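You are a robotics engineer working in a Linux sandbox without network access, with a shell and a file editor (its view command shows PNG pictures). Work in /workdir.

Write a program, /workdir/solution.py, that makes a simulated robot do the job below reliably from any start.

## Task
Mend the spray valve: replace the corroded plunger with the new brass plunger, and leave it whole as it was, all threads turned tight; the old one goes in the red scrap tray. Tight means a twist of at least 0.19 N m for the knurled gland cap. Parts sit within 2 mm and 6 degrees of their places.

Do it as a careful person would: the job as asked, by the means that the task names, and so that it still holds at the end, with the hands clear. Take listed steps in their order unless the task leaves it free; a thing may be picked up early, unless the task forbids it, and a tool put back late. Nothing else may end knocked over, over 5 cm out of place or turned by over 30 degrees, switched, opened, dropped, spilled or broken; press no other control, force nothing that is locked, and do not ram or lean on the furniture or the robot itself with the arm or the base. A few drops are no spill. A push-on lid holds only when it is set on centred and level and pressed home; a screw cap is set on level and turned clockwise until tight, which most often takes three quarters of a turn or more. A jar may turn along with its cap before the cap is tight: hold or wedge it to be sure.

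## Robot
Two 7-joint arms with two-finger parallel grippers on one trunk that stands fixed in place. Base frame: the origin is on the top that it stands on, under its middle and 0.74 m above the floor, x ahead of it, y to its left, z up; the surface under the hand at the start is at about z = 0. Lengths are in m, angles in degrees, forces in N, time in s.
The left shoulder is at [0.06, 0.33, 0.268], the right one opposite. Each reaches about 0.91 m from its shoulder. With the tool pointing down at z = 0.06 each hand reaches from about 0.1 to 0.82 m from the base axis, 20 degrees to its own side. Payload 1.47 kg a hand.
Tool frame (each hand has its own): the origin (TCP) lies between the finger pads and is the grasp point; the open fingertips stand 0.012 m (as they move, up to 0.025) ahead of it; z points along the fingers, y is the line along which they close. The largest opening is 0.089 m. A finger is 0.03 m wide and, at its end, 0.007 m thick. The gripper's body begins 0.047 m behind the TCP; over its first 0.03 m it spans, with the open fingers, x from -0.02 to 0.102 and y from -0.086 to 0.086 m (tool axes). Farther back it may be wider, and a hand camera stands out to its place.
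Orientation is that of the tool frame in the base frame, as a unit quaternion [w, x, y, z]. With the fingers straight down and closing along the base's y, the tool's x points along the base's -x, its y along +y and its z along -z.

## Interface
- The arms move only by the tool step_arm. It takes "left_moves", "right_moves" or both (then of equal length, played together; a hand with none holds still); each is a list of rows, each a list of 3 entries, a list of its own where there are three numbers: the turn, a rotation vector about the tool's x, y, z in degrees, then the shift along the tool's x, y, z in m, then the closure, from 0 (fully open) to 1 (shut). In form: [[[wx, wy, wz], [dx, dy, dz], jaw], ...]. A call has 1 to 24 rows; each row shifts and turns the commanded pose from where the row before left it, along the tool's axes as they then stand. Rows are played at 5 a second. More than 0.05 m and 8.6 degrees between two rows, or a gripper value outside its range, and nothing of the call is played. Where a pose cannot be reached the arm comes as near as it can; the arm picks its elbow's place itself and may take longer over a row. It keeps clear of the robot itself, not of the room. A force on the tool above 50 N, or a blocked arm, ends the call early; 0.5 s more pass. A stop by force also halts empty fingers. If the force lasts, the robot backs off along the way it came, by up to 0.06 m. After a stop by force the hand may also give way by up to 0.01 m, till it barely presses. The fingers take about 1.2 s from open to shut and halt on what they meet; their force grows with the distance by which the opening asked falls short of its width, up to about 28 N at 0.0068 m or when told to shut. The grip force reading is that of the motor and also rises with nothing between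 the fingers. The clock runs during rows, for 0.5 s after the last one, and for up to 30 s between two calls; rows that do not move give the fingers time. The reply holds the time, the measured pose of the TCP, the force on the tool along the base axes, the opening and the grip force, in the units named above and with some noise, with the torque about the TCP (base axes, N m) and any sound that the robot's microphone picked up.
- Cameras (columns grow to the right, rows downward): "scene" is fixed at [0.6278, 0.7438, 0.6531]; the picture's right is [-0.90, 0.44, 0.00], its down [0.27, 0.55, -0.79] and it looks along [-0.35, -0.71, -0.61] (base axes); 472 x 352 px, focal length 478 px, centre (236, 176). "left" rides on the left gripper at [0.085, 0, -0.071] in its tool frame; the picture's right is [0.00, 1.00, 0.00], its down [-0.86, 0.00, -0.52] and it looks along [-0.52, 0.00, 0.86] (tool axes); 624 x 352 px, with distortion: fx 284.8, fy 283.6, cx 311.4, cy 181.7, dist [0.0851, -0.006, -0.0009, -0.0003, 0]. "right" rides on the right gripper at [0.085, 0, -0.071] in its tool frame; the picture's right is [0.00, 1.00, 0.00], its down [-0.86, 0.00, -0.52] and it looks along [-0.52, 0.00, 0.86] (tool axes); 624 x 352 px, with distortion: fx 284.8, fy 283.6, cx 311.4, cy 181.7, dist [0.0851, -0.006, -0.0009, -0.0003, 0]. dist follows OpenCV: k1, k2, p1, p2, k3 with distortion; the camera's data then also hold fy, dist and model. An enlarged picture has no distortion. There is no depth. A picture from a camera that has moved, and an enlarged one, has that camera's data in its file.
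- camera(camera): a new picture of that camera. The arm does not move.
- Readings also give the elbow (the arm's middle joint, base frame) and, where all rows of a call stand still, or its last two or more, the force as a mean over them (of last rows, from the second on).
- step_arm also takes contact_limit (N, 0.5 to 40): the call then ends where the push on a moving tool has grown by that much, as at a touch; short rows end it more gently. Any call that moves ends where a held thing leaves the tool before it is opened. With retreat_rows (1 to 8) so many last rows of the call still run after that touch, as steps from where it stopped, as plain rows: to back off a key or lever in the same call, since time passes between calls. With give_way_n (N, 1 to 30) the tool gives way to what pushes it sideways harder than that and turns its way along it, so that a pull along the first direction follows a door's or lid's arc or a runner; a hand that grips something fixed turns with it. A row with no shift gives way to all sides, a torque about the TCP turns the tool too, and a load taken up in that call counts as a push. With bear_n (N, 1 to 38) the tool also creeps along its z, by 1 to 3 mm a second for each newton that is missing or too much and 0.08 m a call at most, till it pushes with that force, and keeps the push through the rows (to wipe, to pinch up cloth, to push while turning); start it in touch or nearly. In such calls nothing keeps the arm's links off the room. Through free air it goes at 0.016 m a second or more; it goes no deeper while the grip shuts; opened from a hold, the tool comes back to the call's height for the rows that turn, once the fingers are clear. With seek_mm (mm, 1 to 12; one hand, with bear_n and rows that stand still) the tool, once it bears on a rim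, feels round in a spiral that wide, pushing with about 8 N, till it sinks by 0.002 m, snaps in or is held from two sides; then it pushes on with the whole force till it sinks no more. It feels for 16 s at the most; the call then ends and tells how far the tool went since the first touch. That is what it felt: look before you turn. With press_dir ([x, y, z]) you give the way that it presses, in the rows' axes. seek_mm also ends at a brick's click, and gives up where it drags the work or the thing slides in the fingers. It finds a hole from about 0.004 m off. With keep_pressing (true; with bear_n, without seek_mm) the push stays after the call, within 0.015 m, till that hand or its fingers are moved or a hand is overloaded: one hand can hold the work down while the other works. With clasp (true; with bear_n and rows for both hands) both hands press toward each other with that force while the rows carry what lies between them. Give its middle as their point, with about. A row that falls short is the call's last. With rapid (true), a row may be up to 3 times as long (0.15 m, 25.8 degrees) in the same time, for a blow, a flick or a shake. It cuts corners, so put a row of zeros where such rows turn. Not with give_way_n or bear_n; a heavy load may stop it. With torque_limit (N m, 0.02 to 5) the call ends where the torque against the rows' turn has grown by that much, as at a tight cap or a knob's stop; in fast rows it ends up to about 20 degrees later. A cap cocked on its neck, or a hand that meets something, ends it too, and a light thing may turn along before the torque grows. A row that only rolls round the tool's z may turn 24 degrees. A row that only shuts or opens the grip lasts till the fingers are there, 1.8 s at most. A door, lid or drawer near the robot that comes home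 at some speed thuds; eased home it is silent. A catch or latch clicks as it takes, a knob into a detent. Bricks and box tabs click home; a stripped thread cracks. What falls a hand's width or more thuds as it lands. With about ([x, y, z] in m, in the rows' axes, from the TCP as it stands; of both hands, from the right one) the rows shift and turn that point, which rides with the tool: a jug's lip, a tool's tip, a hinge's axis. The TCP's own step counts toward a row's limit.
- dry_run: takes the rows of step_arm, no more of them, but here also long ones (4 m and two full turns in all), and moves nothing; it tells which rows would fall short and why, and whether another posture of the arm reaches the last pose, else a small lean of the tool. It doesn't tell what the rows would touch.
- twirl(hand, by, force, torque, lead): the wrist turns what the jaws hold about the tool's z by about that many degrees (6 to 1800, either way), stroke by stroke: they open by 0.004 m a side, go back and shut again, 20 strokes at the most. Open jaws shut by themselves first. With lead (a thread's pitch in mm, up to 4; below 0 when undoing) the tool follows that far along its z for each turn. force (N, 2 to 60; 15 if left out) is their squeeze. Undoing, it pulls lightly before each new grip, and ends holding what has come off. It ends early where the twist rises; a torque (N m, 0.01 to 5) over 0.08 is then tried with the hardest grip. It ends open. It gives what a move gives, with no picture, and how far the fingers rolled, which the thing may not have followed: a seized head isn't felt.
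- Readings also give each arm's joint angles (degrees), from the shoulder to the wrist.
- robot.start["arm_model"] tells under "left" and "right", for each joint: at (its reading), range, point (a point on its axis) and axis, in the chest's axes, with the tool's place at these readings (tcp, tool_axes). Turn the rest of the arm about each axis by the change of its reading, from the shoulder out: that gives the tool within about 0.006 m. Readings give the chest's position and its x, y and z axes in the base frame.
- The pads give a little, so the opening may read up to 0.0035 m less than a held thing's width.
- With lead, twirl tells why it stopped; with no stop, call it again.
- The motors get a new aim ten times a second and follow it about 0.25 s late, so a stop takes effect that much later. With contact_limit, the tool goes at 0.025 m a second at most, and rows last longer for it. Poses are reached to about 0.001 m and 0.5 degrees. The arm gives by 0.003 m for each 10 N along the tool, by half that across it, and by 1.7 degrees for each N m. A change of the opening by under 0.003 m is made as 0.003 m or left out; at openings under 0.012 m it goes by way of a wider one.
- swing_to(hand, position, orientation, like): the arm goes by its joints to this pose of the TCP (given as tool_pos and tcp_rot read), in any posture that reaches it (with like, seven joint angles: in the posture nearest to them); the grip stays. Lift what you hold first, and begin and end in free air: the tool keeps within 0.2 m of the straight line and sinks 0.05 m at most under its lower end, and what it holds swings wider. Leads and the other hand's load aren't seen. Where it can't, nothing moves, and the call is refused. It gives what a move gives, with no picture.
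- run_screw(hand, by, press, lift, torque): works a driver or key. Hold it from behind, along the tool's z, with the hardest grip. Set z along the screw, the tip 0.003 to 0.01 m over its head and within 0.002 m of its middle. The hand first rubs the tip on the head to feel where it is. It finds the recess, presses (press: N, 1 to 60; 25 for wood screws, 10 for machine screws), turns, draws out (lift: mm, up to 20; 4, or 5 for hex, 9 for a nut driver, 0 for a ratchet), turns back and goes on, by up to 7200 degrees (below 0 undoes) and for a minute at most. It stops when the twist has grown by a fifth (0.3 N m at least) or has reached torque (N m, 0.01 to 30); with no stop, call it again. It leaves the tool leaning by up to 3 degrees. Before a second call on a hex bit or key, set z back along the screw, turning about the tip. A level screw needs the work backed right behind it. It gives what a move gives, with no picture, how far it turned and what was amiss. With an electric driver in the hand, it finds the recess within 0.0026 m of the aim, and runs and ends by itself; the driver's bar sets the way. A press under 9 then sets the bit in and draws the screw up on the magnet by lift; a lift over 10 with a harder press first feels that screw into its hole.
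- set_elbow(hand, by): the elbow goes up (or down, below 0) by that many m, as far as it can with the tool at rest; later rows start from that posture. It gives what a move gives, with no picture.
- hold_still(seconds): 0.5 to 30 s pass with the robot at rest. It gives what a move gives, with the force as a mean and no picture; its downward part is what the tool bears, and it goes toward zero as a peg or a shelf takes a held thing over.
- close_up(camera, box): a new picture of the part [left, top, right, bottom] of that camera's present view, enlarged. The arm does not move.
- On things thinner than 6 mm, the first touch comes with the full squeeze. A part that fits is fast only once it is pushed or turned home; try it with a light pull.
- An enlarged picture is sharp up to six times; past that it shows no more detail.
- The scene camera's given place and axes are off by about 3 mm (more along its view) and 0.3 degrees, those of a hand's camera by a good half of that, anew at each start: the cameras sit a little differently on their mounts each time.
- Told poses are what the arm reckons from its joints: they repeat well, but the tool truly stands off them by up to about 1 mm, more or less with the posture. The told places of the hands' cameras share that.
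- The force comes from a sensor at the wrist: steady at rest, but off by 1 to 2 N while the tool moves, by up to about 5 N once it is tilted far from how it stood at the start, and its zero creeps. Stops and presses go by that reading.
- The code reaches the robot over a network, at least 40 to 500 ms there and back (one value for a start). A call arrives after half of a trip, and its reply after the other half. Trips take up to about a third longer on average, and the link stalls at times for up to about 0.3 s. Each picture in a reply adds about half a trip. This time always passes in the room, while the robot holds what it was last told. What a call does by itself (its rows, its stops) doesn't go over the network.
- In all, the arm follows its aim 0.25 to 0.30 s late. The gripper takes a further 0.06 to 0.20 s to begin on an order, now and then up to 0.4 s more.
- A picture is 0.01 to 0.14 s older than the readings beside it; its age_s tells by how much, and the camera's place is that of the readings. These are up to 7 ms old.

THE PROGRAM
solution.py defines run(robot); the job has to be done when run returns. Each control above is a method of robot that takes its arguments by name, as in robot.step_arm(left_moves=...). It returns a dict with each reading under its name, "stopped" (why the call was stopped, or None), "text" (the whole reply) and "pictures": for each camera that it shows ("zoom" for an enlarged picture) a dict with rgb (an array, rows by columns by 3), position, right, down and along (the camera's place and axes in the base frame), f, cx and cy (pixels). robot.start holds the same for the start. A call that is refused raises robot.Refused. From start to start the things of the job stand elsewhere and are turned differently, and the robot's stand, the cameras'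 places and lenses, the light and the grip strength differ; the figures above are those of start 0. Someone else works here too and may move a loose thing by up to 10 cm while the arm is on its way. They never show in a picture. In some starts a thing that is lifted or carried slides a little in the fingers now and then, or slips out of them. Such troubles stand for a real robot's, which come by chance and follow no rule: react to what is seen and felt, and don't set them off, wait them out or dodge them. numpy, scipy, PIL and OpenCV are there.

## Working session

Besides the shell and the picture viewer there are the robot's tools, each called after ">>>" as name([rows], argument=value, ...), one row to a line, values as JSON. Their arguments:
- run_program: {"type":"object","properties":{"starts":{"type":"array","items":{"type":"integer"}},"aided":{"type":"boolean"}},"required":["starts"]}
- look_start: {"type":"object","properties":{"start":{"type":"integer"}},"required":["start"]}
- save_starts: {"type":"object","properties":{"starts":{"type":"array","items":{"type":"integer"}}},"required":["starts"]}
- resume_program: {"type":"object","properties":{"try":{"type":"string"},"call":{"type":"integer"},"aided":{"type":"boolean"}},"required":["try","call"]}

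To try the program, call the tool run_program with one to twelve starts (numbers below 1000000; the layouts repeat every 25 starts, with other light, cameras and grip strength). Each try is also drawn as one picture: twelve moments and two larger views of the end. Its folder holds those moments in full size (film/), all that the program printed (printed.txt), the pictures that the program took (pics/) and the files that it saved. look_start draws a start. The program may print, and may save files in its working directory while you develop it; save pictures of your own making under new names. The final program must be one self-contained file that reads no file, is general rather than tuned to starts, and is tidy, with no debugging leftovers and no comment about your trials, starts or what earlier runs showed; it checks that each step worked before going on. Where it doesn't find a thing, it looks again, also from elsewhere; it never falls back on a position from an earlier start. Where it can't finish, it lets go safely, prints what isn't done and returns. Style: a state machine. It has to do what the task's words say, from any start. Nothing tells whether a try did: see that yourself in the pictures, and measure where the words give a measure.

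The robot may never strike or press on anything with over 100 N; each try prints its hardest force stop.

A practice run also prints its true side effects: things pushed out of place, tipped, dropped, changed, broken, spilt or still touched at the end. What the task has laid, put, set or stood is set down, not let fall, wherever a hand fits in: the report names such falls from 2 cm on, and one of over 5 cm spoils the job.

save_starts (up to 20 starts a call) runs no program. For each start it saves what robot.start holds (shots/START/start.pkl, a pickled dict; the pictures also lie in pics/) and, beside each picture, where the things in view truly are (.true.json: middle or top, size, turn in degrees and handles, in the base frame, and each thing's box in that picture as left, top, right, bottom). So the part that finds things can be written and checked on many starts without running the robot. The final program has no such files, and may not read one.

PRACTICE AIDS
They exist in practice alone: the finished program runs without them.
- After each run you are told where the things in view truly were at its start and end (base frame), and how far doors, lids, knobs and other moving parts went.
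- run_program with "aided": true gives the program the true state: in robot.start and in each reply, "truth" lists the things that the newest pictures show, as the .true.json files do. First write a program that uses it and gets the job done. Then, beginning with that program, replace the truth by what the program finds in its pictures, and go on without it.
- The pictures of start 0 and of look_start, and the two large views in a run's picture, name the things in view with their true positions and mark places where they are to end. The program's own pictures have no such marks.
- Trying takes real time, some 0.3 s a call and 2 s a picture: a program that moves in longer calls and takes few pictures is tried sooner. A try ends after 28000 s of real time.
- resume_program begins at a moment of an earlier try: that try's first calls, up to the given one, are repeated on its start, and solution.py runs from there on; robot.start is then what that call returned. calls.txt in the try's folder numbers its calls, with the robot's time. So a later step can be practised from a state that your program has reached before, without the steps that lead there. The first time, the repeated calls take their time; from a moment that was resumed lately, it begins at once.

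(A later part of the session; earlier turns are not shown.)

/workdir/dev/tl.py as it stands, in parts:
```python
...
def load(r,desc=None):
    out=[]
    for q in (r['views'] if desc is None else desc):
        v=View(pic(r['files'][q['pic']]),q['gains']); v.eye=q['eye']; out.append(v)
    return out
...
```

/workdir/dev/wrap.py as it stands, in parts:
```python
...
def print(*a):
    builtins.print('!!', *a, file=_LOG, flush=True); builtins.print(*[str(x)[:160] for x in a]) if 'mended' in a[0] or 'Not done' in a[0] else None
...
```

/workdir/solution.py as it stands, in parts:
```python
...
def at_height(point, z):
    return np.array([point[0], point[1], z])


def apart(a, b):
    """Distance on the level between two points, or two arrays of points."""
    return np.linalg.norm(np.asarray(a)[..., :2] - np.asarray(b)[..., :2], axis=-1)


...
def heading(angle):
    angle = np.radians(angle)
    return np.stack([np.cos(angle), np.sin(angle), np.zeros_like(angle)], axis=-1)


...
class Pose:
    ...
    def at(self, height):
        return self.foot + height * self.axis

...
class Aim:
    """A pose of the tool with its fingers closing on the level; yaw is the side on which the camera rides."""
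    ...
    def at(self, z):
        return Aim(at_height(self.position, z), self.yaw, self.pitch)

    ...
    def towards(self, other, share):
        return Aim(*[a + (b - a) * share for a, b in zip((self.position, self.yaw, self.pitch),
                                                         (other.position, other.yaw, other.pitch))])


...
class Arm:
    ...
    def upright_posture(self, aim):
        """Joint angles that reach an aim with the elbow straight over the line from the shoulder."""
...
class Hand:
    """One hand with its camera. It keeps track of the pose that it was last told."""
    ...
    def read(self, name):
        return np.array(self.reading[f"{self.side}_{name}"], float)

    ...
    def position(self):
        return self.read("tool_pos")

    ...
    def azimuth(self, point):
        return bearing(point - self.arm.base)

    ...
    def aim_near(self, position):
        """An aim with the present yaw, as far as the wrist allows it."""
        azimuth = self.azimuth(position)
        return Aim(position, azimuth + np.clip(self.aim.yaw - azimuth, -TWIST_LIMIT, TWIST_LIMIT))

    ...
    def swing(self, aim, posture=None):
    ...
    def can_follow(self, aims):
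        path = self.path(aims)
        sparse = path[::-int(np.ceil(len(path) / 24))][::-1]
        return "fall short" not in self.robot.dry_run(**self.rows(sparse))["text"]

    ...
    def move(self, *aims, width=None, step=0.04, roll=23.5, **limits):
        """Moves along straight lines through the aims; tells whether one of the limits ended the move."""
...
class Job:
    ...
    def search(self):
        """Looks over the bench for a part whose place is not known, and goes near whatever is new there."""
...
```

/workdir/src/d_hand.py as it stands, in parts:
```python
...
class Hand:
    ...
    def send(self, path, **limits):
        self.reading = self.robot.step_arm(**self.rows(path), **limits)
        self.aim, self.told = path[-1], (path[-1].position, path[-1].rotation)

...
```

View /tmp/m.png

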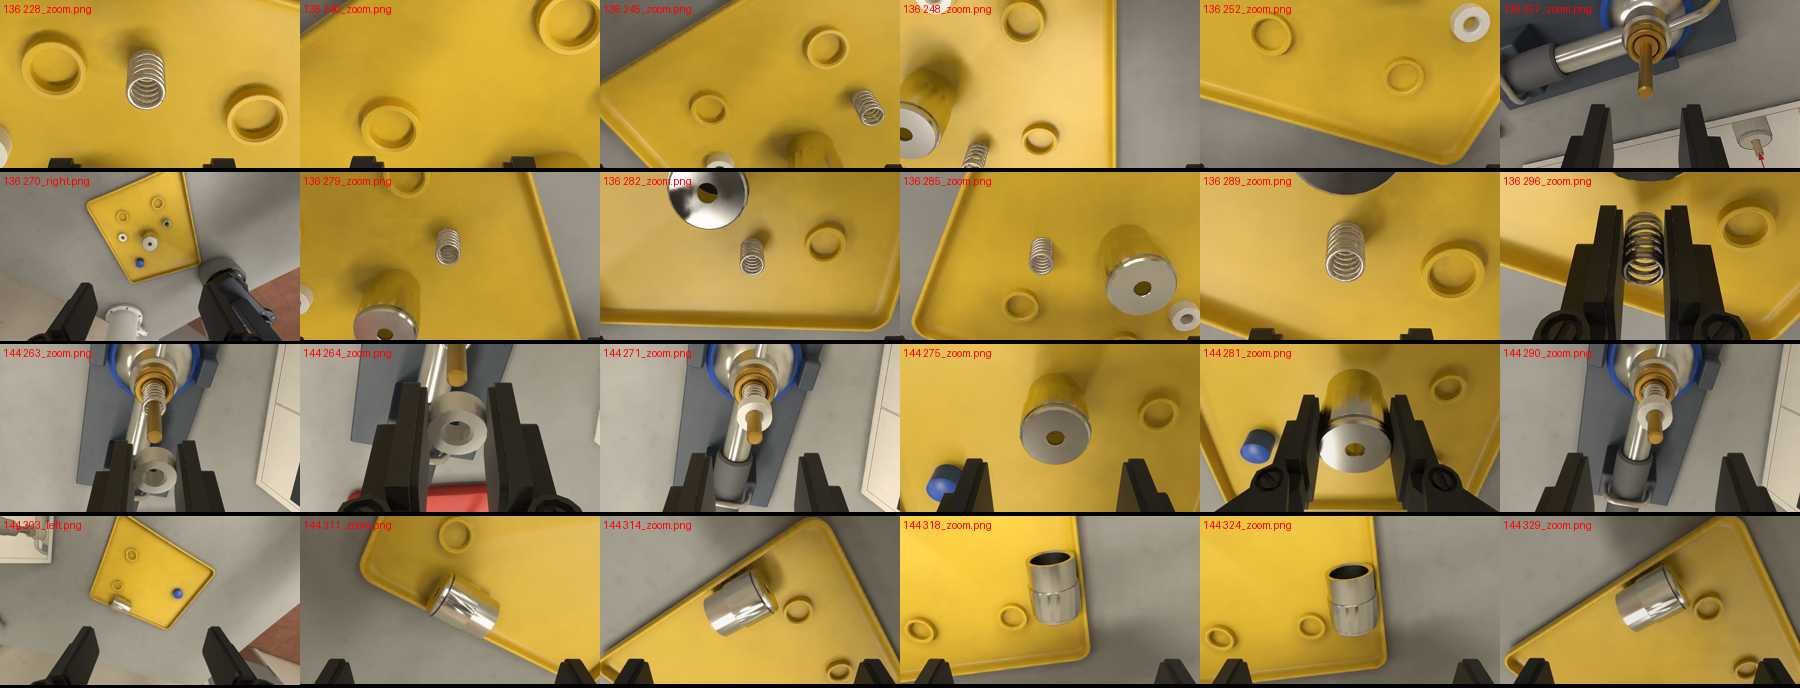

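>>> run_program(starts=[145,146,147,148,149,150,151,152,153,154,155,156], aided=false)

```text
start 145: the program ran to its end; ended at 606 s after 353 calls; force stops 0; side effects: none; picture: runs/035_start145/film.png
truly, at the start (base frame, m): clamped spray head middle [0.388, -0.242, 0.041], turned -78.0 degrees; new brass plunger middle [0.414, 0.008, 0.035], turned -84.0 degrees; blue push cap middle [0.378, -0.193, 0.129], turned -78.0 degrees; knurled gland cap middle [0.378, -0.193, 0.094], turned -78.0 degrees; valve scrap top [0.34, -0.45, 0.004], turned -90.0 degrees; red scrap tray middle [0.34, -0.45, 0.007], turned -90.0 degrees; spray valve leaflet middle [0.584, -0.235, 0.133], turned -90.0 degrees; yellow parts tray middle [0.345, 0.04, 0.007], turned -84.0 degrees
truly, at the end (base frame, m): clamped spray head middle [0.388, -0.242, 0.041], turned -78.0 degrees; new brass plunger middle [0.378, -0.193, 0.101], turned -82.0 degrees; blue push cap middle [0.378, -0.193, 0.129], turned -45.0 degrees; knurled gland cap middle [0.378, -0.193, 0.094], turned 80.0 degrees; corroded plunger middle [0.351, -0.449, 0.035], turned -112.0 degrees; valve scrap top [0.34, -0.45, 0.004], turned -90.0 degrees; red scrap tray middle [0.34, -0.45, 0.007], turned -90.0 degrees; spray valve leaflet middle [0.584, -0.235, 0.133], turned -90.0 degrees; insulating tape middle [0.62, -0.62, 0.01], turned -90.0 degrees
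pick_up: the fingers missed the return spring
pick_up: the return spring is not where it was
The valve is mended and the corroded plunger is in the scrap tray.

start 146: the program ran to its end; ended at 528 s after 1070 calls; force stops 0; side effects: none; picture: runs/035_start146/film.png
truly, at the start (base frame, m): clamped spray head middle [0.191, 0.116, 0.041], turned -92.0 degrees; new brass plunger middle [0.311, 0.342, 0.035], turned -94.0 degrees; blue push cap middle [0.193, 0.166, 0.129], turned -92.0 degrees; knurled gland cap middle [0.193, 0.166, 0.094], turned -92.0 degrees; valve scrap top [0.24, -0.1, 0.004], turned -90.0 degrees; spray valve leaflet middle [0.496, 0.076, 0.133], turned -89.0 degrees; red scrap tray middle [0.24, -0.1, 0.007], turned -90.0 degrees; yellow parts tray middle [0.249, 0.387, 0.007], turned -94.0 degrees
truly, at the end (base frame, m): clamped spray head middle [0.191, 0.116, 0.041], turned -92.0 degrees; new brass plunger middle [0.193, 0.166, 0.101], turned -93.0 degrees; return spring middle [0.193, 0.165, 0.091], turned -10.0 degrees; gland bush middle [0.192, 0.166, 0.107], turned -94.0 degrees; corroded plunger middle [0.239, -0.1, 0.035], turned -108.0 degrees; valve scrap top [0.24, -0.1, 0.004], turned -90.0 degrees; yellow parts tray middle [0.249, 0.387, 0.007], turned -94.0 degrees; spray valve leaflet middle [0.496, 0.076, 0.133], turned -89.0 degrees; red scrap tray middle [0.24, -0.1, 0.007], turned -90.0 degrees
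pick_up: there is no way for the hand to take or leave the knurled gland cap
pick_up: there is no way for the hand to take or leave the knurled gland cap
pick_up: there is no way for the hand to take or leave the knurled gland cap
pick_up: there is no way for the hand to take or leave the knurled gland cap
pick_up: there is no way for the hand to take or leave the knurled gland cap
pick_up: there is no way for the hand to take or leave the knurled gland cap
pick_up: there is no way for the hand to take or leave the knurled gland cap
pick_up: there is no way for the hand to take or leave the knurled gland cap
pick_up: there is no way for the hand to take or leave the knurled gland cap
pick_up: there is no way for the hand to take or leave the knurled gland cap
pick_up: there is no way for the hand to take or leave the knurled gland cap
pick_up: there is no way for the hand to take or leave the knurled gland cap
pick_up: there is no way for the hand to take or leave the knurled gland cap
pick_up: there is no way for the hand to take or leave the knurled gland cap
pick_up: there is no way for the hand to take or leave the knurled gland cap
pick_up: there is no way for the hand to take or leave the knurled gland cap
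pick_up: there is no way for the hand to take or leave the knurled gland cap
pick_up: there is no way for the hand to take or leave the knurled gland cap
pick_up: there is no way for the hand to take or leave the knurled gland cap
pick_up: there is no way for the hand to take or leave the knurled gland cap
pick_up: there is no way for the hand to take or leave the knurled gland cap
Not done: the knurled gland cap is not on the valve; the blue push cap is not on the valve

start 147: the program ran to its end; ended at 493 s after 292 calls; force stops 0; side effects: none; picture: runs/035_start147/film.png
truly, at the start (base frame, m): clamped spray head middle [0.377, -0.184, 0.041], turned -63.0 degrees; new brass plunger middle [0.425, 0.072, 0.035], turned -98.0 degrees; blue push cap middle [0.354, -0.14, 0.129], turned -63.0 degrees; knurled gland cap middle [0.354, -0.14, 0.094], turned -63.0 degrees; valve scrap top [0.34, -0.4, 0.004], turned -90.0 degrees; spray valve leaflet middle [0.609, -0.15, 0.133], turned -90.0 degrees; yellow parts tray middle [0.366, 0.121, 0.007], turned -98.0 degrees; red scrap tray middle [0.34, -0.4, 0.007], turned -90.0 degrees
truly, at the end (base frame, m): clamped spray head middle [0.377, -0.185, 0.041], turned -62.0 degrees; new brass plunger middle [0.354, -0.141, 0.101], turned -98.0 degrees; blue push cap middle [0.354, -0.14, 0.129], turned -65.0 degrees; knurled gland cap middle [0.354, -0.14, 0.094], turned 33.0 degrees; corroded plunger middle [0.353, -0.4, 0.035], turned -108.0 degrees; valve scrap top [0.34, -0.4, 0.004], turned -90.0 degrees; red scrap tray middle [0.34, -0.4, 0.007], turned -90.0 degrees; spray valve leaflet middle [0.609, -0.15, 0.133], turned -90.0 degrees; insulating tape middle [0.62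, -0.57, 0.01], turned -90.0 degrees
The valve is mended and the corroded plunger is in the scrap tray.

start 148: the program ran to its end; ended at 419 s after 298 calls; force stops 0; side effects: none; picture: runs/035_start148/film.png
truly, at the start (base frame, m): clamped spray head middle [0.334, 0.122, 0.041], turned -139.0 degrees; new brass plunger middle [0.504, 0.29, 0.035], turned -144.0 degrees; blue push cap middle [0.371, 0.155, 0.129], turned -139.0 degrees; knurled gland cap middle [0.371, 0.155, 0.094], turned -139.0 degrees; valve scrap top [0.17, -0.028, 0.004], turned -135.0 degrees; yellow parts tray middle [0.498, 0.366, 0.007], turned -144.0 degrees; spray valve leaflet middle [0.53, 0.006, 0.133], turned -145.0 degrees; red scrap tray middle [0.17, -0.028, 0.007], turned -135.0 degrees
truly, at the end (base frame, m): clamped spray head middle [0.334, 0.122, 0.041], turned -139.0 degrees; blue push cap middle [0.371, 0.154, 0.129], turned -84.0 degrees; knurled gland cap middle [0.371, 0.155, 0.094], turned 8.0 degrees; corroded plunger middle [0.196, -0.053, 0.035], turned -132.0 degrees; valve scrap top [0.17, -0.028, 0.004], turned -135.0 degrees; red scrap tray middle [0.17, -0.028, 0.007], turned -135.0 degrees; spray valve leaflet middle [0.53, 0.006, 0.133], turned -145.0 degrees; insulating tape middle [0.248, -0.346, 0.01], turned -135.0 degrees
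The valve is mended and the corroded plunger is in the scrap tray.

start 149: the program ran to its end; ended at 433 s after 303 calls; force stops 0; side effects: none; picture: runs/035_start149/film.png
truly, at the start (base frame, m): clamped spray head middle [0.251, -0.135, 0.041], turned -70.0 degrees; new brass plunger middle [0.435, 0.118, 0.035], turned -79.0 degrees; blue push cap middle [0.233, -0.088, 0.129], turned -70.0 degrees; knurled gland cap middle [0.233, -0.088, 0.094], turned -70.0 degrees; valve scrap top [0.34, -0.35, 0.004], turned -90.0 degrees; red scrap tray middle [0.34, -0.35, 0.007], turned -90.0 degrees; spray valve leaflet middle [0.609, -0.1, 0.133], turned -90.0 degrees; insulating tape middle [0.62, -0.52, 0.01], turned -90.0 degrees; yellow parts tray middle [0.364, 0.145, 0.007], turned -79.0 degrees
truly, at the end (base frame, m): clamped spray head middle [0.251, -0.135, 0.041], turned -70.0 degrees; new brass plunger middle [0.233, -0.088, 0.101], turned -79.0 degrees; blue push cap middle [0.233, -0.088, 0.129], turned -71.0 degrees; knurled gland cap middle [0.233, -0.088, 0.094], turned 108.0 degrees; corroded plunger middle [0.329, -0.35, 0.035], turned -63.0 degrees; valve scrap top [0.34, -0.35, 0.004], turned -90.0 degrees; red scrap tray middle [0.34, -0.35, 0.007], turned -90.0 degrees; spray valve leaflet middle [0.609, -0.1, 0.133], turned -90.0 degrees; insulating tape middle [0.62, -0.52, 0.01], turned -90.0 degrees
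lift_off: the blue push cap has slipped out
The valve is mended and the corroded plunger is in the scrap tray.

start 150: the program ran to its end; ended at 512 s after 364 calls; force stops 0; side effects: none; picture: runs/035_start150/film.png
truly, at the start (base frame, m): clamped spray head middle [0.351, 0.125, 0.041], turned -143.0 degrees; new brass plunger middle [0.554, 0.271, 0.035], turned -125.0 degrees; blue push cap middle [0.391, 0.155, 0.129], turned -143.0 degrees; knurled gland cap middle [0.391, 0.155, 0.094], turned -143.0 degrees; valve scrap top [0.17, -0.028, 0.004], turned -135.0 degrees; yellow parts tray middle [0.524, 0.341, 0.007], turned -125.0 degrees; spray valve leaflet middle [0.572, 0.012, 0.133], turned -136.0 degrees; red scrap tray middle [0.17, -0.028, 0.007], turned -135.0 degrees
truly, at the end (base frame, m): clamped spray head middle [0.351, 0.125, 0.041], turned -143.0 degrees; gland bush middle [0.391, 0.155, 0.107], turned -151.0 degrees; blue push cap middle [0.391, 0.155, 0.129], turned -109.0 degrees; knurled gland cap middle [0.391, 0.155, 0.094], turned 91.0 degrees; corroded plunger middle [0.187, -0.043, 0.035], turned 116.0 degrees; valve scrap top [0.17, -0.029, 0.004], turned -135.0 degrees; red scrap tray middle [0.17, -0.029, 0.007], turned -135.0 degrees; insulating tape middle [0.247, -0.346, 0.01], turned -135.0 degrees; spray valve leaflet middle [0.572, 0.012, 0.133], turned -136.0 degrees
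pick_up: the gland bush is not where it was
pick_up: the fingers met something on the way to the gland bush
pick_up: the fingers met something on the way to the gland bush
The valve is mended and the corroded plunger is in the scrap tray.

start 151: the program ran to its end; ended at 465 s after 300 calls; force stops 0; side effects: none; picture: runs/035_start151/film.png
truly, at the start (base frame, m): clamped spray head middle [0.349, 0.112, 0.041], turned -149.0 degrees; new brass plunger middle [0.534, 0.298, 0.035], turned -123.0 degrees; blue push cap middle [0.392, 0.138, 0.129], turned -149.0 degrees; knurled gland cap middle [0.392, 0.138, 0.094], turned -149.0 degrees; valve scrap top [0.17, -0.028, 0.004], turned -135.0 degrees; spray valve leaflet middle [0.534, -0.007, 0.133], turned -136.0 degrees; yellow parts tray middle [0.501, 0.367, 0.007], turned -123.0 degrees
truly, at the end (base frame, m): clamped spray head middle [0.349, 0.112, 0.041], turned -149.0 degrees; blue push cap middle [0.392, 0.137, 0.129], turned -157.0 degrees; knurled gland cap middle [0.392, 0.138, 0.094], turned 1.0 degrees; corroded plunger middle [0.196, -0.052, 0.035], turned -158.0 degrees; valve scrap top [0.17, -0.028, 0.004], turned -135.0 degrees; red scrap tray middle [0.17, -0.028, 0.007], turned -135.0 degrees; spray valve leaflet middle [0.534, -0.007, 0.133], turned -136.0 degrees; insulating tape middle [0.248, -0.346, 0.01], turned -135.0 degrees
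The valve is mended and the corroded plunger is in the scrap tray.

start 152: the program ran to its end; ended at 562 s after 292 calls; force stops 0; side effects: none; picture: runs/035_start152/film.png
truly, at the start (base frame, m): clamped spray head middle [0.278, 0.154, 0.041], turned -170.0 degrees; new brass plunger middle [0.479, 0.282, 0.035], turned -167.0 degrees; blue push cap middle [0.327, 0.162, 0.129], turned -170.0 degrees; knurled gland cap middle [0.327, 0.162, 0.094], turned -170.0 degrees; valve scrap top [0.17, -0.028, 0.004], turned -135.0 degrees; spray valve leaflet middle [0.548, -0.012, 0.133], turned -134.0 degrees; yellow parts tray middle [0.503, 0.355, 0.007], turned -167.0 degrees
truly, at the end (base frame, m): clamped spray head middle [0.278, 0.154, 0.041], turned -170.0 degrees; corroded plunger middle [0.195, -0.053, 0.035], turned -175.0 degrees; valve scrap top [0.17, -0.028, 0.004], turned -135.0 degrees; red scrap tray middle [0.17, -0.028, 0.007], turned -135.0 degrees; insulating tape middle [0.248, -0.346, 0.01], turned -135.0 degrees; spray valve leaflet middle [0.548, -0.012, 0.133], turned -134.0 degrees
The valve is mended and the corroded plunger is in the scrap tray.

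start 153: the program ran to its end; ended at 420 s after 295 calls; force stops 0; side effects: none; picture: runs/035_start153/film.png
truly, at the start (base frame, m): clamped spray head middle [0.329, 0.121, 0.041], turned -175.0 degrees; new brass plunger middle [0.476, 0.306, 0.035], turned -140.0 degrees; blue push cap middle [0.379, 0.125, 0.129], turned -175.0 degrees; knurled gland cap middle [0.379, 0.125, 0.094], turned -175.0 degrees; valve scrap top [0.17, -0.028, 0.004], turned -135.0 degrees; spray valve leaflet middle [0.592, 0.031, 0.133], turned -135.0 degrees; red scrap tray middle [0.17, -0.028, 0.007], turned -135.0 degrees; yellow parts tray middle [0.465, 0.381, 0.007], turned -140.0 degrees
truly, at the end (base frame, m): clamped spray head middle [0.329, 0.121, 0.041], turned -175.0 degrees; blue push cap middle [0.379, 0.125, 0.129], turned -154.0 degrees; knurled gland cap middle [0.379, 0.125, 0.094], turned -6.0 degrees; corroded plunger middle [0.187, -0.046, 0.035], turned 124.0 degrees; valve scrap top [0.17, -0.028, 0.004], turned -135.0 degrees; red scrap tray middle [0.17, -0.028, 0.007], turned -135.0 degrees; insulating tape middle [0.247, -0.346, 0.01], turned -135.0 degrees; spray valve leaflet middle [0.592, 0.031, 0.133], turned -135.0 degrees
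The valve is mended and the corroded plunger is in the scrap tray.

start 154: the program ran to its end; ended at 407 s after 293 calls; force stops 0; side effects: none; picture: runs/035_start154/film.png
truly, at the start (base frame, m): clamped spray head middle [0.404, -0.135, 0.041], turned -99.0 degrees; new brass plunger middle [0.416, 0.086, 0.035], turned -101.0 degrees; blue push cap middle [0.412, -0.085, 0.129], turned -99.0 degrees; knurled gland cap middle [0.412, -0.085, 0.094], turned -99.0 degrees; valve scrap top [0.34, -0.35, 0.004], turned -90.0 degrees; red scrap tray middle [0.34, -0.35, 0.007], turned -90.0 degrees; spray valve leaflet middle [0.605, -0.079, 0.133], turned -90.0 degrees; yellow parts tray middle [0.36, 0.138, 0.007], turned -101.0 degrees; insulating tape middle [0.62, -0.52, 0.01], turned -90.0 degrees
truly, at the end (base frame, m): clamped spray head middle [0.404, -0.135, 0.041], turned -99.0 degrees; new brass plunger middle [0.412, -0.085, 0.101], turned -101.0 degrees; blue push cap middle [0.412, -0.086, 0.129], turned -103.0 degrees; knurled gland cap middle [0.412, -0.085, 0.094], turned -9.0 degrees; corroded plunger middle [0.349, -0.348, 0.035], turned -138.0 degrees; valve scrap top [0.34, -0.35, 0.004], turned -90.0 degrees; red scrap tray middle [0.34, -0.35, 0.007], turned -90.0 degrees; insulating tape middle [0.62, -0.52, 0.01], turned -90.0 degrees; spray valve leaflet middle [0.605, -0.079, 0.133], turned -90.0 degrees
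The valve is mended and the corroded plunger is in the scrap tray.

start 155: the program ran to its end; ended at 461 s after 295 calls; force stops 0; side effects: none; picture: runs/035_start155/film.png
truly, at the start (base frame, m): clamped spray head middle [0.348, 0.105, 0.041], turned -106.0 degrees; new brass plunger middle [0.515, 0.231, 0.035], turned -133.0 degrees; blue push cap middle [0.362, 0.153, 0.129], turned -106.0 degrees; knurled gland cap middle [0.362, 0.153, 0.094], turned -106.0 degrees; valve scrap top [0.17, -0.028, 0.004], turned -135.0 degrees; spray valve leaflet middle [0.55, -0.009, 0.133], turned -136.0 degrees; yellow parts tray middle [0.495, 0.305, 0.007], turned -133.0 degrees
truly, at the end (base frame, m): clamped spray head middle [0.348, 0.105, 0.041], turned -106.0 degrees; blue push cap middle [0.362, 0.153, 0.129], turned -102.0 degrees; knurled gland cap middle [0.362, 0.154, 0.094], turned 46.0 degrees; corroded plunger middle [0.187, -0.044, 0.035], turned 157.0 degrees; valve scrap top [0.17, -0.028, 0.004], turned -135.0 degrees; red scrap tray middle [0.17, -0.028, 0.007], turned -135.0 degrees; insulating tape middle [0.248, -0.346, 0.01], turned -135.0 degrees; spray valve leaflet middle [0.55, -0.009, 0.133], turned -136.0 degrees
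The valve is mended and the corroded plunger is in the scrap tray.

start 156: the program ran to its end; ended at 437 s after 290 calls; force stops 0; side effects: none; picture: runs/035_start156/film.png
truly, at the start (base frame, m): clamped spray head middle [0.332, 0.115, 0.041], turned -124.0 degrees; new brass plunger middle [0.52, 0.307, 0.035], turned -115.0 degrees; blue push cap middle [0.361, 0.157, 0.129], turned -124.0 degrees; knurled gland cap middle [0.361, 0.157, 0.094], turned -124.0 degrees; valve scrap top [0.17, -0.028, 0.004], turned -135.0 degrees; spray valve leaflet middle [0.53, -0.004, 0.133], turned -138.0 degrees; yellow parts tray middle [0.477, 0.37, 0.007], turned -115.0 degrees; red scrap tray middle [0.17, -0.028, 0.007], turned -135.0 degrees
truly, at the end (base frame, m): clamped spray head middle [0.332, 0.116, 0.041], turned -124.0 degrees; blue push cap middle [0.36, 0.157, 0.129], turned -122.0 degrees; knurled gland cap middle [0.361, 0.157, 0.094], turned 88.0 degrees; corroded plunger middle [0.193, -0.035, 0.035], turned -117.0 degrees; valve scrap top [0.17, -0.028, 0.004], turned -135.0 degrees; red scrap tray middle [0.17, -0.028, 0.007], turned -135.0 degrees; spray valve leaflet middle [0.53, -0.004, 0.133], turned -138.0 degrees; insulating tape middle [0.248, -0.346, 0.01], turned -135.0 degrees
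The valve is mended and the corroded plunger is in the scrap tray.
```

View /workdir/runs/035_start146/film.png

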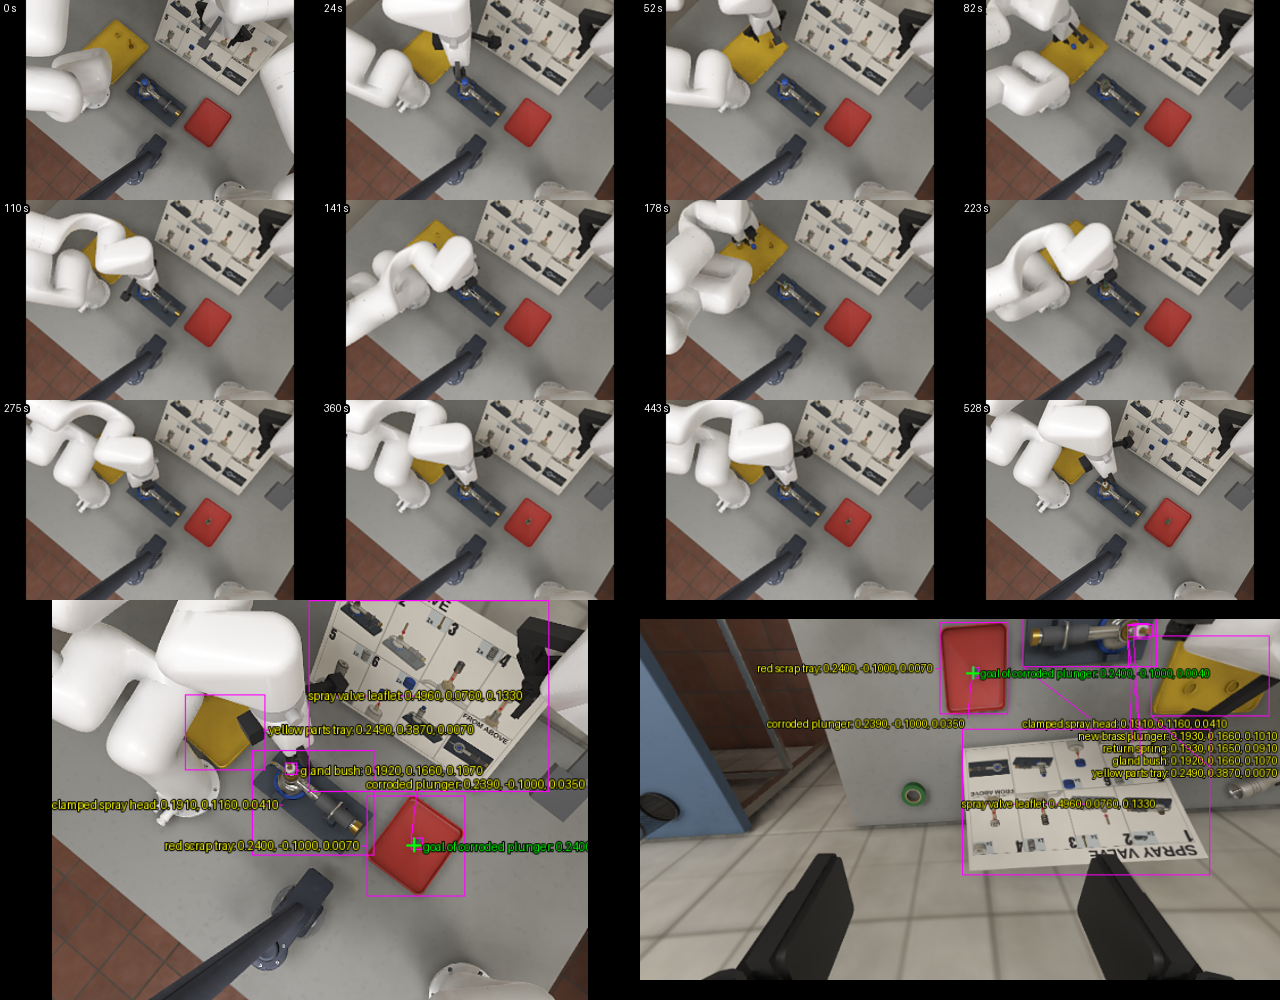

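```bash
cd /workdir; awk '{print $1,$2,$4}' runs/035_start146/calls.txt | sed 's/step_arm/S/' | awk '{if($3!=p||$3!="dry_run")printf "%s:%s ",$1,$3; p=$3}' | cut -c1-4200; echo; ls runs/035_start146/pics/*.png | tail -12
```

```text
1:swing_to 2:swing_to 3:S 4:camera 5:S 6:S 7:close_up 8:S 9:S 10:close_up 11:S 12:S 13:close_up 14:S 15:camera 16:S 17:S 18:camera 19:S 20:S 21:camera 22:S 23:S 24:camera 25:dry_run 28:S 29:S 30:close_up 31:S 32:S 33:close_up 34:S 35:S 36:close_up 37:S 38:set_elbow 39:swing_to 40:S 41:close_up 42:S 43:S 44:S 45:S 46:S 47:close_up 48:close_up 49:S 50:S 51:camera 52:close_up 53:dry_run 54:S 55:S 56:S 57:S 58:S 59:S 60:close_up 61:S 62:S 63:close_up 64:S 65:S 66:S 67:S 68:S 69:S 70:S 71:S 72:S 73:S 74:S 75:S 76:S 77:S 78:S 79:S 80:S 81:S 82:S 83:S 84:S 85:S 86:S 87:S 88:close_up 89:close_up 90:S 91:S 92:camera 93:close_up 94:dry_run 95:S 96:S 97:S 98:S 99:S 100:S 101:close_up 102:S 103:S 104:close_up 105:S 106:S 107:S 108:S 109:S 110:close_up 111:close_up 112:S 113:S 114:camera 115:close_up 116:dry_run 117:S 118:S 119:S 120:S 121:S 122:S 123:close_up 124:S 125:S 126:close_up 127:S 128:S 129:S 130:S 131:S 132:close_up 133:close_up 134:S 135:S 136:camera 137:close_up 138:dry_run 139:S 140:S 141:S 142:S 143:S 144:S 145:close_up 146:S 147:S 148:close_up 149:S 150:S 151:S 152:S 153:S 154:close_up 155:close_up 156:S 157:S 158:camera 159:close_up 160:dry_run 161:S 162:S 163:S 164:S 165:S 166:close_up 167:dry_run 168:S 169:set_elbow 170:swing_to 171:S 172:close_up 173:dry_run 174:S 175:S 176:S 177:S 178:close_up 179:S 180:set_elbow 181:swing_to 182:S 183:close_up 184:close_up 185:S 186:S 187:S 188:S 189:S 190:close_up 191:dry_run 200:S 201:set_elbow 202:swing_to 203:S 204:close_up 205:dry_run 209:S 210:set_elbow 211:swing_to 212:S 213:S 214:S 215:S 216:S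 217:close_up 218:S 219:set_elbow 220:swing_to 221:S 222:close_up 223:close_up 224:S 225:S 226:S 227:S 228:S 229:close_up 230:dry_run 231:S 232:set_elbow 233:swing_to 234:S 235:close_up 236:dry_run 237:S 238:S 239:S 240:S 241:close_up 242:S 243:set_elbow 244:swing_to 245:S 246:close_up 247:close_up 248:S 249:S 250:S 251:S 252:S 253:close_up 254:dry_run 290:S 291:set_elbow 292:swing_to 293:dry_run 329:S 330:set_elbow 331:swing_to 332:dry_run 368:S 369:set_elbow 370:swing_to 371:dry_run 407:S 408:set_elbow 409:swing_to 410:dry_run 446:S 447:set_elbow 448:swing_to 449:dry_run 485:S 486:set_elbow 487:swing_to 488:dry_run 524:S 525:set_elbow 526:swing_to 527:dry_run 563:S 564:set_elbow 565:swing_to 566:dry_run 602:S 603:set_elbow 604:swing_to 605:dry_run 641:S 642:set_elbow 643:swing_to 644:dry_run 680:S 681:set_elbow 682:swing_to 683:dry_run 719:S 720:set_elbow 721:swing_to 722:dry_run 758:S 759:set_elbow 760:swing_to 761:dry_run 797:S 798:set_elbow 799:swing_to 800:dry_run 836:S 837:set_elbow 838:swing_to 839:dry_run 875:S 876:set_elbow 877:swing_to 878:dry_run 914:S 915:set_elbow 916:swing_to 917:dry_run 953:S 954:set_elbow 955:swing_to 956:dry_run 992:S 993:set_elbow 994:swing_to 995:dry_run 1031:S 1032:set_elbow 1033:swing_to 1034:dry_run 1069:S 1070:S 

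runs/035_start146/pics/216_zoom.png
runs/035_start146/pics/223_zoom.png
runs/035_start146/pics/237_zoom.png
runs/035_start146/pics/251_zoom.png
runs/035_start146/pics/257_zoom.png
runs/035_start146/pics/258_zoom.png
runs/035_start146/pics/264_zoom.png
runs/035_start146/pics/271_zoom.png
runs/035_start146/pics/277_zoom.png
runs/035_start146/pics/283_zoom.png
runs/035_start146/pics/284_zoom.png
runs/035_start146/pics/290_zoom.png
```

```bash
cd /workdir && grep -h "J \[" runs/02[4-9]*/log.txt | head -0; for f in runs/0*/log.txt; do n=$(grep -c 'set_e' $f); s=$(basename $(dirname $f)); [ $n -gt 3 ] && echo -n "$s($(( ${s##*start} % 25 ))):$n "; done; echo
python3 - <<'E'
import pickle,glob
print(glob.glob('/workdir/shots/*')[:30])
E
cp /tmp/final_v2.py solution.py; cat >> solution.py <<'E'


def run(robot):
    s = robot.start
    print(s["text"][:900])
    print("arm_model" in s, list(s["pictures"]) if "pictures" in s else None)
E
```

```text
018_start37(12):4 018_start49(24):6 019_start54(4):41 019_start58(8):13 021_start50(0):6 023_start58(8):5 024_start52(2):15 024_start53(3):9 024_start55(5):4 024_start61(11):13 025_start60(10):9 025_start62(12):23 025_start63(13):34 025_start66(16):40 025_start70(20):8 026_start72(22):27 026_start75(0):5 026_start76(1):8 026_start81(6):4 026_start82(7):4 027_start71(21):9 027_start81(6):4 027_start82(7):4 027_start83(8):19 027_start85(10):6 027_start86(11):4 027_start87(12):35 027_start90(15):36 028_start73(23):130 028_start86(11):5 028_start91(16):4 028_start95(20):10 028_start96(21):5 029_start100(0):20 029_start101(1):13 029_start107(7):7 029_start99(24):4 
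['/workdir/shots/3', '/workdir/shots/23', '/workdir/shots/8', '/workdir/shots/5', '/workdir/shots/17', '/workdir/shots/21', '/workdir/shots/9', '/workdir/shots/2', '/workdir/shots/11', '/workdir/shots/13', '/workdir/shots/6', '/workdir/shots/14', '/workdir/shots/19', '/workdir/shots/24', '/workdir/shots/7', '/workdir/shots/0', '/workdir/shots/22', '/workdir/shots/20', '/workdir/shots/10', '/workdir/shots/18', '/workdir/shots/15', '/workdir/shots/12', '/workdir/shots/16', '/workdir/shots/4', '/workdir/shots/1']
```

>>> resume_program(try="035_start146", call=254, aided=false)

```text
start 146: the program ran to its end; ended at 351 s after 0 calls; force stops 0; side effects: none; picture: runs/036_start146/film.png
truly, at the start (base frame, m): clamped spray head middle [0.191, 0.116, 0.041], turned -92.0 degrees; new brass plunger middle [0.311, 0.342, 0.035], turned -94.0 degrees; blue push cap middle [0.193, 0.166, 0.129], turned -92.0 degrees; knurled gland cap middle [0.193, 0.166, 0.094], turned -92.0 degrees; valve scrap top [0.24, -0.1, 0.004], turned -90.0 degrees; spray valve leaflet middle [0.496, 0.076, 0.133], turned -89.0 degrees; red scrap tray middle [0.24, -0.1, 0.007], turned -90.0 degrees; yellow parts tray middle [0.249, 0.387, 0.007], turned -94.0 degrees
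truly, at the end (base frame, m): clamped spray head middle [0.191, 0.116, 0.041], turned -92.0 degrees; new brass plunger middle [0.193, 0.166, 0.101], turned -93.0 degrees; return spring middle [0.193, 0.165, 0.091], turned -10.0 degrees; gland bush middle [0.192, 0.166, 0.107], turned -94.0 degrees; corroded plunger middle [0.239, -0.1, 0.035], turned -108.0 degrees; valve scrap top [0.24, -0.1, 0.004], turned -90.0 degrees; yellow parts tray middle [0.249, 0.387, 0.007], turned -94.0 degrees; red scrap tray middle [0.24, -0.1, 0.007], turned -90.0 degrees; spray valve leaflet middle [0.496, 0.076, 0.133], turned -89.0 degrees
left hand would fall short: row 7, 9, 10, 11, 12, 13, 15, 16 (row 7: the arm would meet the robot's body; short by 0.005 m and 0.0 degrees; another posture of the arm reaches the last pose)
True []
```

```bash
cd /workdir && cp /tmp/final_v2.py solution.py; cat > /tmp/j.py <<'E'
import sys,re
for run in sys.argv[1:]:
    L=[l for l in open(f'/workdir/runs/{run}/log.txt') if ' J [' in l]
    print(run); n=0
    for i,l in enumerate(L):
        if 'set_e' in l and n<7:
            n+=1
            g=lambda l:(re.search(r'\[[-\d.]+, [-\d.]+, [-\d.]+\]',l).group(0),re.search(r'J (\[[^]]*\])',l).group(1))
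            print('  ',l.split()[0],g(L[i-1]),'->',g(l)[1],'->',g(L[i+1])[1])
E
python3 /tmp/j.py 027_start71 028_start96 028_start73 029_start100 025_start66 027_start90
```

```text
027_start71
   38 ('[0.3132, 0.3434, 0.1269]', '[53, -63, -57, 163, -51, 73, -74]') -> [3, -38, -7, 167, -5, 50, -111] -> [3, -38, -7, 167, -5, 50, -111]
   162 ('[0.2279, -0.0347, 0.1594]', '[13, -12, 51, 137, 12, 51, 61]') -> [13, -12, 51, 137, 12, 51, 61] -> [13, -12, 51, 137, 12, 51, 61]
   165 ('[0.2279, -0.0347, 0.1594]', '[13, -12, 51, 137, 12, 51, 61]') -> [13, -12, 51, 137, 12, 51, 61] -> [13, -12, 51, 137, 12, 51, 61]
   189 ('[0.2911, -0.0127, 0.115]', '[-26, -6, 82, 138, 9, 43, 108]') -> [-26, -6, 82, 138, 9, 43, 108] -> [-26, -6, 82, 138, 9, 43, 108]
   194 ('[0.2918, -0.0132, 0.1157]', '[-12, -2, 68, 138, 2, 43, -2]') -> [-12, -2, 68, 138, 2, 43, -2] -> [-12, -2, 68, 138, 2, 43, -2]
   202 ('[0.2918, -0.0128, 0.1153]', '[-4, -2, 60, 138, 2, 43, -116]') -> [-4, -2, 60, 138, 2, 43, -116] -> [-4, -2, 60, 138, 2, 43, -116]
   207 ('[0.2281, -0.0347, 0.1153]', '[2, -6, 63, 140, 8, 43, -121]') -> [2, -6, 63, 140, 8, 43, -121] -> [2, -6, 63, 140, 8, 43, -121]
028_start96
   38 ('[0.3112, 0.3438, 0.1176]', '[53, -62, -58, 164, -52, 71, -74]') -> [3, -36, -7, 168, -5, 48, -111] -> [3, -36, -7, 168, -6, 48, -111]
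   162 ('[0.239, -0.1008, 0.1434]', '[10, 10, 59, 125, -12, 50, 96]') -> [10, 10, 59, 125, -12, 50, 96] -> [10, 10, 59, 125, -12, 50, 96]
   172 ('[0.2509, -0.1001, 0.1154]', '[13, 15, 55, 126, -17, 47, 93]') -> [30, 11, 37, 126, -9, 46, 87] -> [30, 11, 37, 126, -9, 46, 87]
   282 ('[0.2956, 0.3786, 0.1175]', '[41, -64, -56, 166, -52, 72, 169]') -> [5, -41, -19, 170, -16, 51, 140] -> [5, -41, -19, 170, -16, 51, 140]
   345 ('[0.2616, 0.3989, 0.1175]', '[42, -88, -60, 168, -60, 93, -49]') -> [-3, -51, -19, 174, -18, 56, -86] -> [-3, -51, -19, 174, -18, 56, -86]
028_start73
   75 ('[0.4791, 0.3359, 0.1154]', '[92, -42, -88, 133, -50, 60, -78]') -> [91, -13, -91, 136, -18, 45, -101] -> [91, -13, -91, 136, -19, 45, -101]
   80 ('[0.479, 0.3368, 0.1154]', '[93, -1, -94, 137, -2, 43, 1]') -> [93, -1, -94, 137, -2, 43, 1] -> [91, -4, -92, 137, -5, 43, 4]
   85 ('[0.479, 0.3371, 0.1153]', '[99, -1, -100, 137, -1, 43, 116]') -> [99, -1, -100, 137, -1, 43, 116] -> [99, -1, -100, 137, -1, 43, 116]
   119 ('[0.371, 0.1561, 0.1964]', '[127, 63, -116, 138, 54, 86, 83]') -> [167, 26, -141, 142, 19, 60, 112] -> [159, 29, -134, 142, 23, 62, 109]
   126 ('[0.4998, 0.3689, 0.1359]', '[128, -3, -133, 131, -3, 47, 96]') -> [128, -3, -133, 131, -3, 47, 96] -> [128, -3, -133, 131, -3, 47, 96]
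   135 ('[0.5287, 0.42, 0.1146]', '[124, -15, -133, 124, -15, 46, 91]') -> [124, -15, -133, 124, -15, 46, 91] -> [121, -16, -130, 124, -16, 47, 92]
   147 ('[0.3711, 0.1559, 0.1778]', '[146, 35, -122, 142, 33, 63, 93]') -> [164, 25, -137, 144, 20, 57, 104] -> [158, 28, -131, 143, 24, 58, 100]
029_start100
   53 ('[0.5232, 0.34, 0.1165]', '[53, 13, -56, 127, 16, 46, 87]') -> [20, 8, -21, 128, 4, 45, 96] -> [20, 8, -21, 128, 4, 45, 96]
   146 ('[0.4921, 0.3162, 0.115]', '[103, -14, -101, 134, -19, 45, -100]') -> [110, -8, -108, 134, -12, 44, -106] -> [110, -8, -108, 134, -12, 44, -106]
   151 ('[0.4921, 0.3163, 0.1154]', '[122, -5, -120, 134, -6, 44, 5]') -> [122, -5, -120, 134, -6, 44, 5] -> [122, -5, -120, 134, -6, 44, 5]
   156 ('[0.4919, 0.3159, 0.1153]', '[122, -5, -120, 134, -6, 44, 120]') -> [122, -5, -120, 134, -6, 44, 120] -> [122, -5, -120, 134, -6, 44, 120]
   168 ('[0.3907, 0.1547, 0.1813]', '[145, 29, -122, 139, 28, 61, 105]') -> [160, 21, -135, 140, 18, 57, 113] -> [153, 24, -128, 140, 23, 58, 110]
   175 ('[0.5219, 0.339, 0.1214]', '[136, -10, -136, 127, -9, 46, 106]') -> [136, -10, -136, 127, -9, 46, 106] -> [132, -10, -132, 127, -11, 46, 107]
   184 ('[0.5545, 0.32, 0.1154]', '[133, -20, -129, 120, -21, 49, 111]') -> [146, -16, -144, 120, -13, 48, 105] -> [142, -17, -139, 120, -15, 48, 107]
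025_start66
   38 ('[0.437, 0.0969, 0.1546]', '[6, 33, 52, 98, -29, 63, -96]') -> [20, 27, 34, 99, -17, 60, -104] -> [20, 27, 34, 99, -17, 60, -104]
   264 ('[0.3881, 0.0929, 0.2401]', '[-70, -28, 109, 99, 28, 74, 92]') -> [-81, -19, 126, 100, 16, 70, 100] -> [-78, -21, 121, 99, 19, 70, 98]
   269 ('[0.2801, 0.1197, 0.1153]', '[-67, -22, 127, 118, 24, 50, 98]') -> [-75, -19, 137, 119, 18, 49, 102] -> [-70, -21, 132, 118, 21, 49, 100]
   274 ('[0.2799, 0.1206, 0.1153]', '[-85, -17, 147, 119, 12, 48, -8]') -> [-85, -17, 147, 119, 12, 48, -8] -> [-82, -17, 144, 119, 13, 48, -10]
   285 ('[0.284, 0.1033, 0.1149]', '[-87, -14, 149, 122, 10, 46, -122]') -> [-87, -14, 149, 122, 10, 46, -122] -> [-84, -14, 146, 122, 11, 47, -123]
   290 ('[0.2846, 0.1036, 0.1156]', '[-66, -20, 126, 121, 21, 49, -15]') -> [-78, -16, 139, 122, 14, 47, -10] -> [-74, -16, 135, 122, 16, 47, -12]
   296 ('[0.2847, 0.1033, 0.1156]', '[-56, -27, 114, 121, 31, 52, 93]') -> [-68, -19, 128, 122, 20, 48, 101] -> [-66, -20, 126, 122, 21, 48, 100]
027_start90
   38 ('[0.3432, 0.4351, 0.1297]', '[39, -46, -59, 155, -44, 61, -80]') -> [10, -29, -32, 158, -20, 49, -100] -> [10, -29, -32, 158, -20, 49, -100]
   266 ('[0.2286, 0.523, 0.116]', '[-1, -51, -52, 164, -44, 62, -80]') -> [-32, -36, -20, 167, -15, 49, -104] -> [-32, -36, -20, 167, -16, 49, -104]
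   448 ('[0.5861, 0.2914, 0.3018]', '[56, 17, -60, 93, 15, 79, -126]') -> [42, 13, -43, 93, 9, 78, -121] -> [42, 12, -43, 93, 8, 78, -121]
   490 ('[0.5499, 0.2949, 0.3001]', '[108, -32, -85, 100, -33, 84, -91]') -> [108, -12, -97, 102, -13, 77, -105] -> [107, -15, -95, 102, -15, 77, -103]
   495 ('[0.5495, 0.2949, 0.3001]', '[117, -6, -110, 102, -6, 76, 4]') -> [117, -6, -110, 102, -6, 76, 4] -> [114, -7, -106, 102, -7, 76, 5]
   506 ('[0.5498, 0.2952, 0.3003]', '[124, -4, -117, 102, -4, 75, 118]') -> [124, -4, -117, 102, -4, 75, 118] -> [118, -6, -111, 102, -6, 75, 119]
   511 ('[0.4275, 0.3049, 0.2789]', '[126, 34, -133, 128, 24, 77, 92]') -> [161, 23, -160, 130, 8, 72, 108] -> [152, 24, -153, 129, 11, 73, 105]
```

```bash
cd /workdir && python3 - <<'E'
import pickle,numpy as np
s=pickle.load(open('shots/21/start.pkl','rb'))
m=s['arm_model']['left']
print(m['range'] if 'range' in m else m.keys()); print(np.round(m['point'],3)); print(np.round(m['axis'],2))
import json,glob
# distance of valve and trays from the nearer base
for k in range(25):
    t=json.load(open(glob.glob(f'shots/{k}/**/*scene*.true.json',recursive=True)[0]))
    th={x['name']:x for x in (t['things'] if isinstance(t,dict) else t)}
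    st=pickle.load(open(f'shots/{k}/start.pkl','rb'))
    P=[np.array(th[n].get('centre',th[n].get('top')))[:2] for n in ('blue push cap','new brass plunger','valve scrap') if n in th]
    B=[np.array([0.06,0.33]),np.array([0.06,-0.33])]
    b=min(B,key=lambda b:max(np.linalg.norm(p-b) for p in P))
    print(k,b[1],[round(float(np.linalg.norm(p-b)),2) for p in P],end=' | ')
E
```

```text
[[-175.0, 175.0], [-116.0, 118.0], [-175.0, 175.0], [-3.0, 181.0], [-175.0, 175.0], [-95.0, 178.0], [-175.0, 175.0]]
[[0.06  0.33  0.   ]
 [0.06  0.33  0.   ]
 [0.058 0.254 0.283]
 [0.073 0.302 0.296]
 [0.173 0.634 0.353]
 [0.173 0.634 0.353]
 [0.194 0.707 0.256]]
[[ 0.    0.   -1.  ]
 [-1.    0.02  0.  ]
 [ 0.01  0.26 -0.97]
 [-0.96  0.28  0.07]
 [-0.27 -0.96  0.06]
 [-0.96  0.27 -0.  ]
 [-0.   -0.    1.  ]]
0 0.33 [0.37, 0.5, 0.37] | 1 0.33 [0.38, 0.48, 0.37] | 2 0.33 [0.32, 0.42, 0.37] | 3 0.33 [0.38, 0.42, 0.37] | 4 -0.33 [0.43, 0.55, 0.28] | 5 0.33 [0.35, 0.47, 0.37] | 6 0.33 [0.35, 0.46, 0.37] | 7 -0.33 [0.41, 0.57, 0.29] | 8 0.33 [0.32, 0.43, 0.37] | 9 0.33 [0.32, 0.46, 0.37] | 10 0.33 [0.37, 0.45, 0.37] | 11 -0.33 [0.27, 0.37, 0.26] | 12 -0.33 [0.27, 0.55, 0.29] | 13 0.33 [0.4, 0.45, 0.37] | 14 0.33 [0.23, 0.37, 0.43] | 15 0.33 [0.23, 0.3, 0.44] | 16 -0.33 [0.3, 0.57, 0.29] | 17 -0.33 [0.38, 0.53, 0.29] | 18 0.33 [0.4, 0.46, 0.37] | 19 0.33 [0.39, 0.43, 0.37] | 20 -0.33 [0.35, 0.49, 0.3] | 21 0.33 [0.21, 0.25, 0.47] | 22 -0.33 [0.35, 0.54, 0.29] | 23 0.33 [0.36, 0.45, 0.37] | 24 -0.33 [0.3, 0.58, 0.28] | 
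```

```bash
cd /workdir && cp /tmp/final_v2.py solution.py; cat >> solution.py <<'E'


def run(robot):
    np.set_printoptions(precision=3, suppress=True)
    r = robot.hold_still(seconds=0.5)
    class R:
        Refused = robot.Refused
        start = dict(r, arm_model=robot.start["arm_model"], pictures=robot.camera(camera="left")["pictures"])
        def __getattr__(s, n): return getattr(robot, n)
    h = Hand(R(), "left")
    h.swing(h.aim, h.read("joint angles"))
    print("J", h.read("joint angles"), h.position, h.aim.yaw, "upright", h.arm.upright_posture(h.aim))
    def table(tag):
        for polar in (0, 1):
            out = ""
            for az in (-10, 15, 40):
              for rad in (0.19, 0.21, 0.25):
                goal = h.arm.base + rad * heading(az)
                n = 0
                for tw in (-115, 0, 115):
                    a = Aim(at_height(goal, 0.05), az + tw)
                    stops = [h.aim.towards(a.at(0.17), s) for s in np.linspace(0, 1, 8)]
                    if polar:
                        stops = [Aim(at_height(h.arm.base + max(apart(s.position, h.arm.base), min(rad, 0.21)) * heading(h.azimuth(s.position)), s.position[2]), s.yaw) for s in stops]
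                    n += h.can_follow(stops + [a])
                out += str(n)
              out += " "
            print(tag, "polar" if polar else "chord", out)
    table("before")
    home = h.aim_near(at_height(h.position, 0.35))
    print("can rise", h.can_follow([home]))
    try: h.move(home)
    except Hitch as e: print(e)
    print("J", h.read("joint angles"), h.position)
    t = h.reading["clock"]
    try: h.swing(home)
    except Hitch as e: print(e)
    print("J", h.read("joint angles"), h.position, h.reading["clock"] - t)
    table("after")
E
```

```text
(no output)
```

>>> resume_program(try="035_start146", call=254, aided=false)

```text
start 146: the program ran to its end; ended at 370 s after 114 calls; force stops 0; side effects: none; picture: runs/037_start146/film.png
truly, at the start (base frame, m): clamped spray head middle [0.191, 0.116, 0.041], turned -92.0 degrees; new brass plunger middle [0.311, 0.342, 0.035], turned -94.0 degrees; blue push cap middle [0.193, 0.166, 0.129], turned -92.0 degrees; knurled gland cap middle [0.193, 0.166, 0.094], turned -92.0 degrees; valve scrap top [0.24, -0.1, 0.004], turned -90.0 degrees; spray valve leaflet middle [0.496, 0.076, 0.133], turned -89.0 degrees; red scrap tray middle [0.24, -0.1, 0.007], turned -90.0 degrees; yellow parts tray middle [0.249, 0.387, 0.007], turned -94.0 degrees
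truly, at the end (base frame, m): clamped spray head middle [0.191, 0.116, 0.041], turned -92.0 degrees; new brass plunger middle [0.193, 0.166, 0.101], turned -93.0 degrees; return spring middle [0.193, 0.165, 0.091], turned -10.0 degrees; gland bush middle [0.192, 0.166, 0.107], turned -94.0 degrees; blue push cap middle [0.264, 0.399, 0.013], turned -74.0 degrees; knurled gland cap middle [0.231, 0.449, 0.026], turned 10.0 degrees; corroded plunger middle [0.239, -0.1, 0.035], turned -108.0 degrees; valve scrap top [0.24, -0.1, 0.004], turned -90.0 degrees; spray valve leaflet middle [0.496, 0.076, 0.133], turned -89.0 degrees; yellow parts tray middle [0.249, 0.387, 0.007], turned -94.0 degrees; red scrap tray middle [0.24, -0.1, 0.007], turned -90.0 degrees
J [-100.    61.4  154.6  164.9  -22.9   75.1   53.4] [0.192 0.166 0.184] -20.03586894866477 upright [ 51.129 -56.07    0.    166.029   0.003  70.047  31.089]
before chord 003 003 003 
before polar 013 003 003 
can rise True
J [-95.   56.6 163.  136.5 -14.4  98.4  53.3] [0.192 0.166 0.35 ]
J [ 49.  -52.3   1.  137.2   0.9  95.   29.8] [0.193 0.166 0.35 ] 4.0
after chord 333 333 133 
after polar 333 333 333
```

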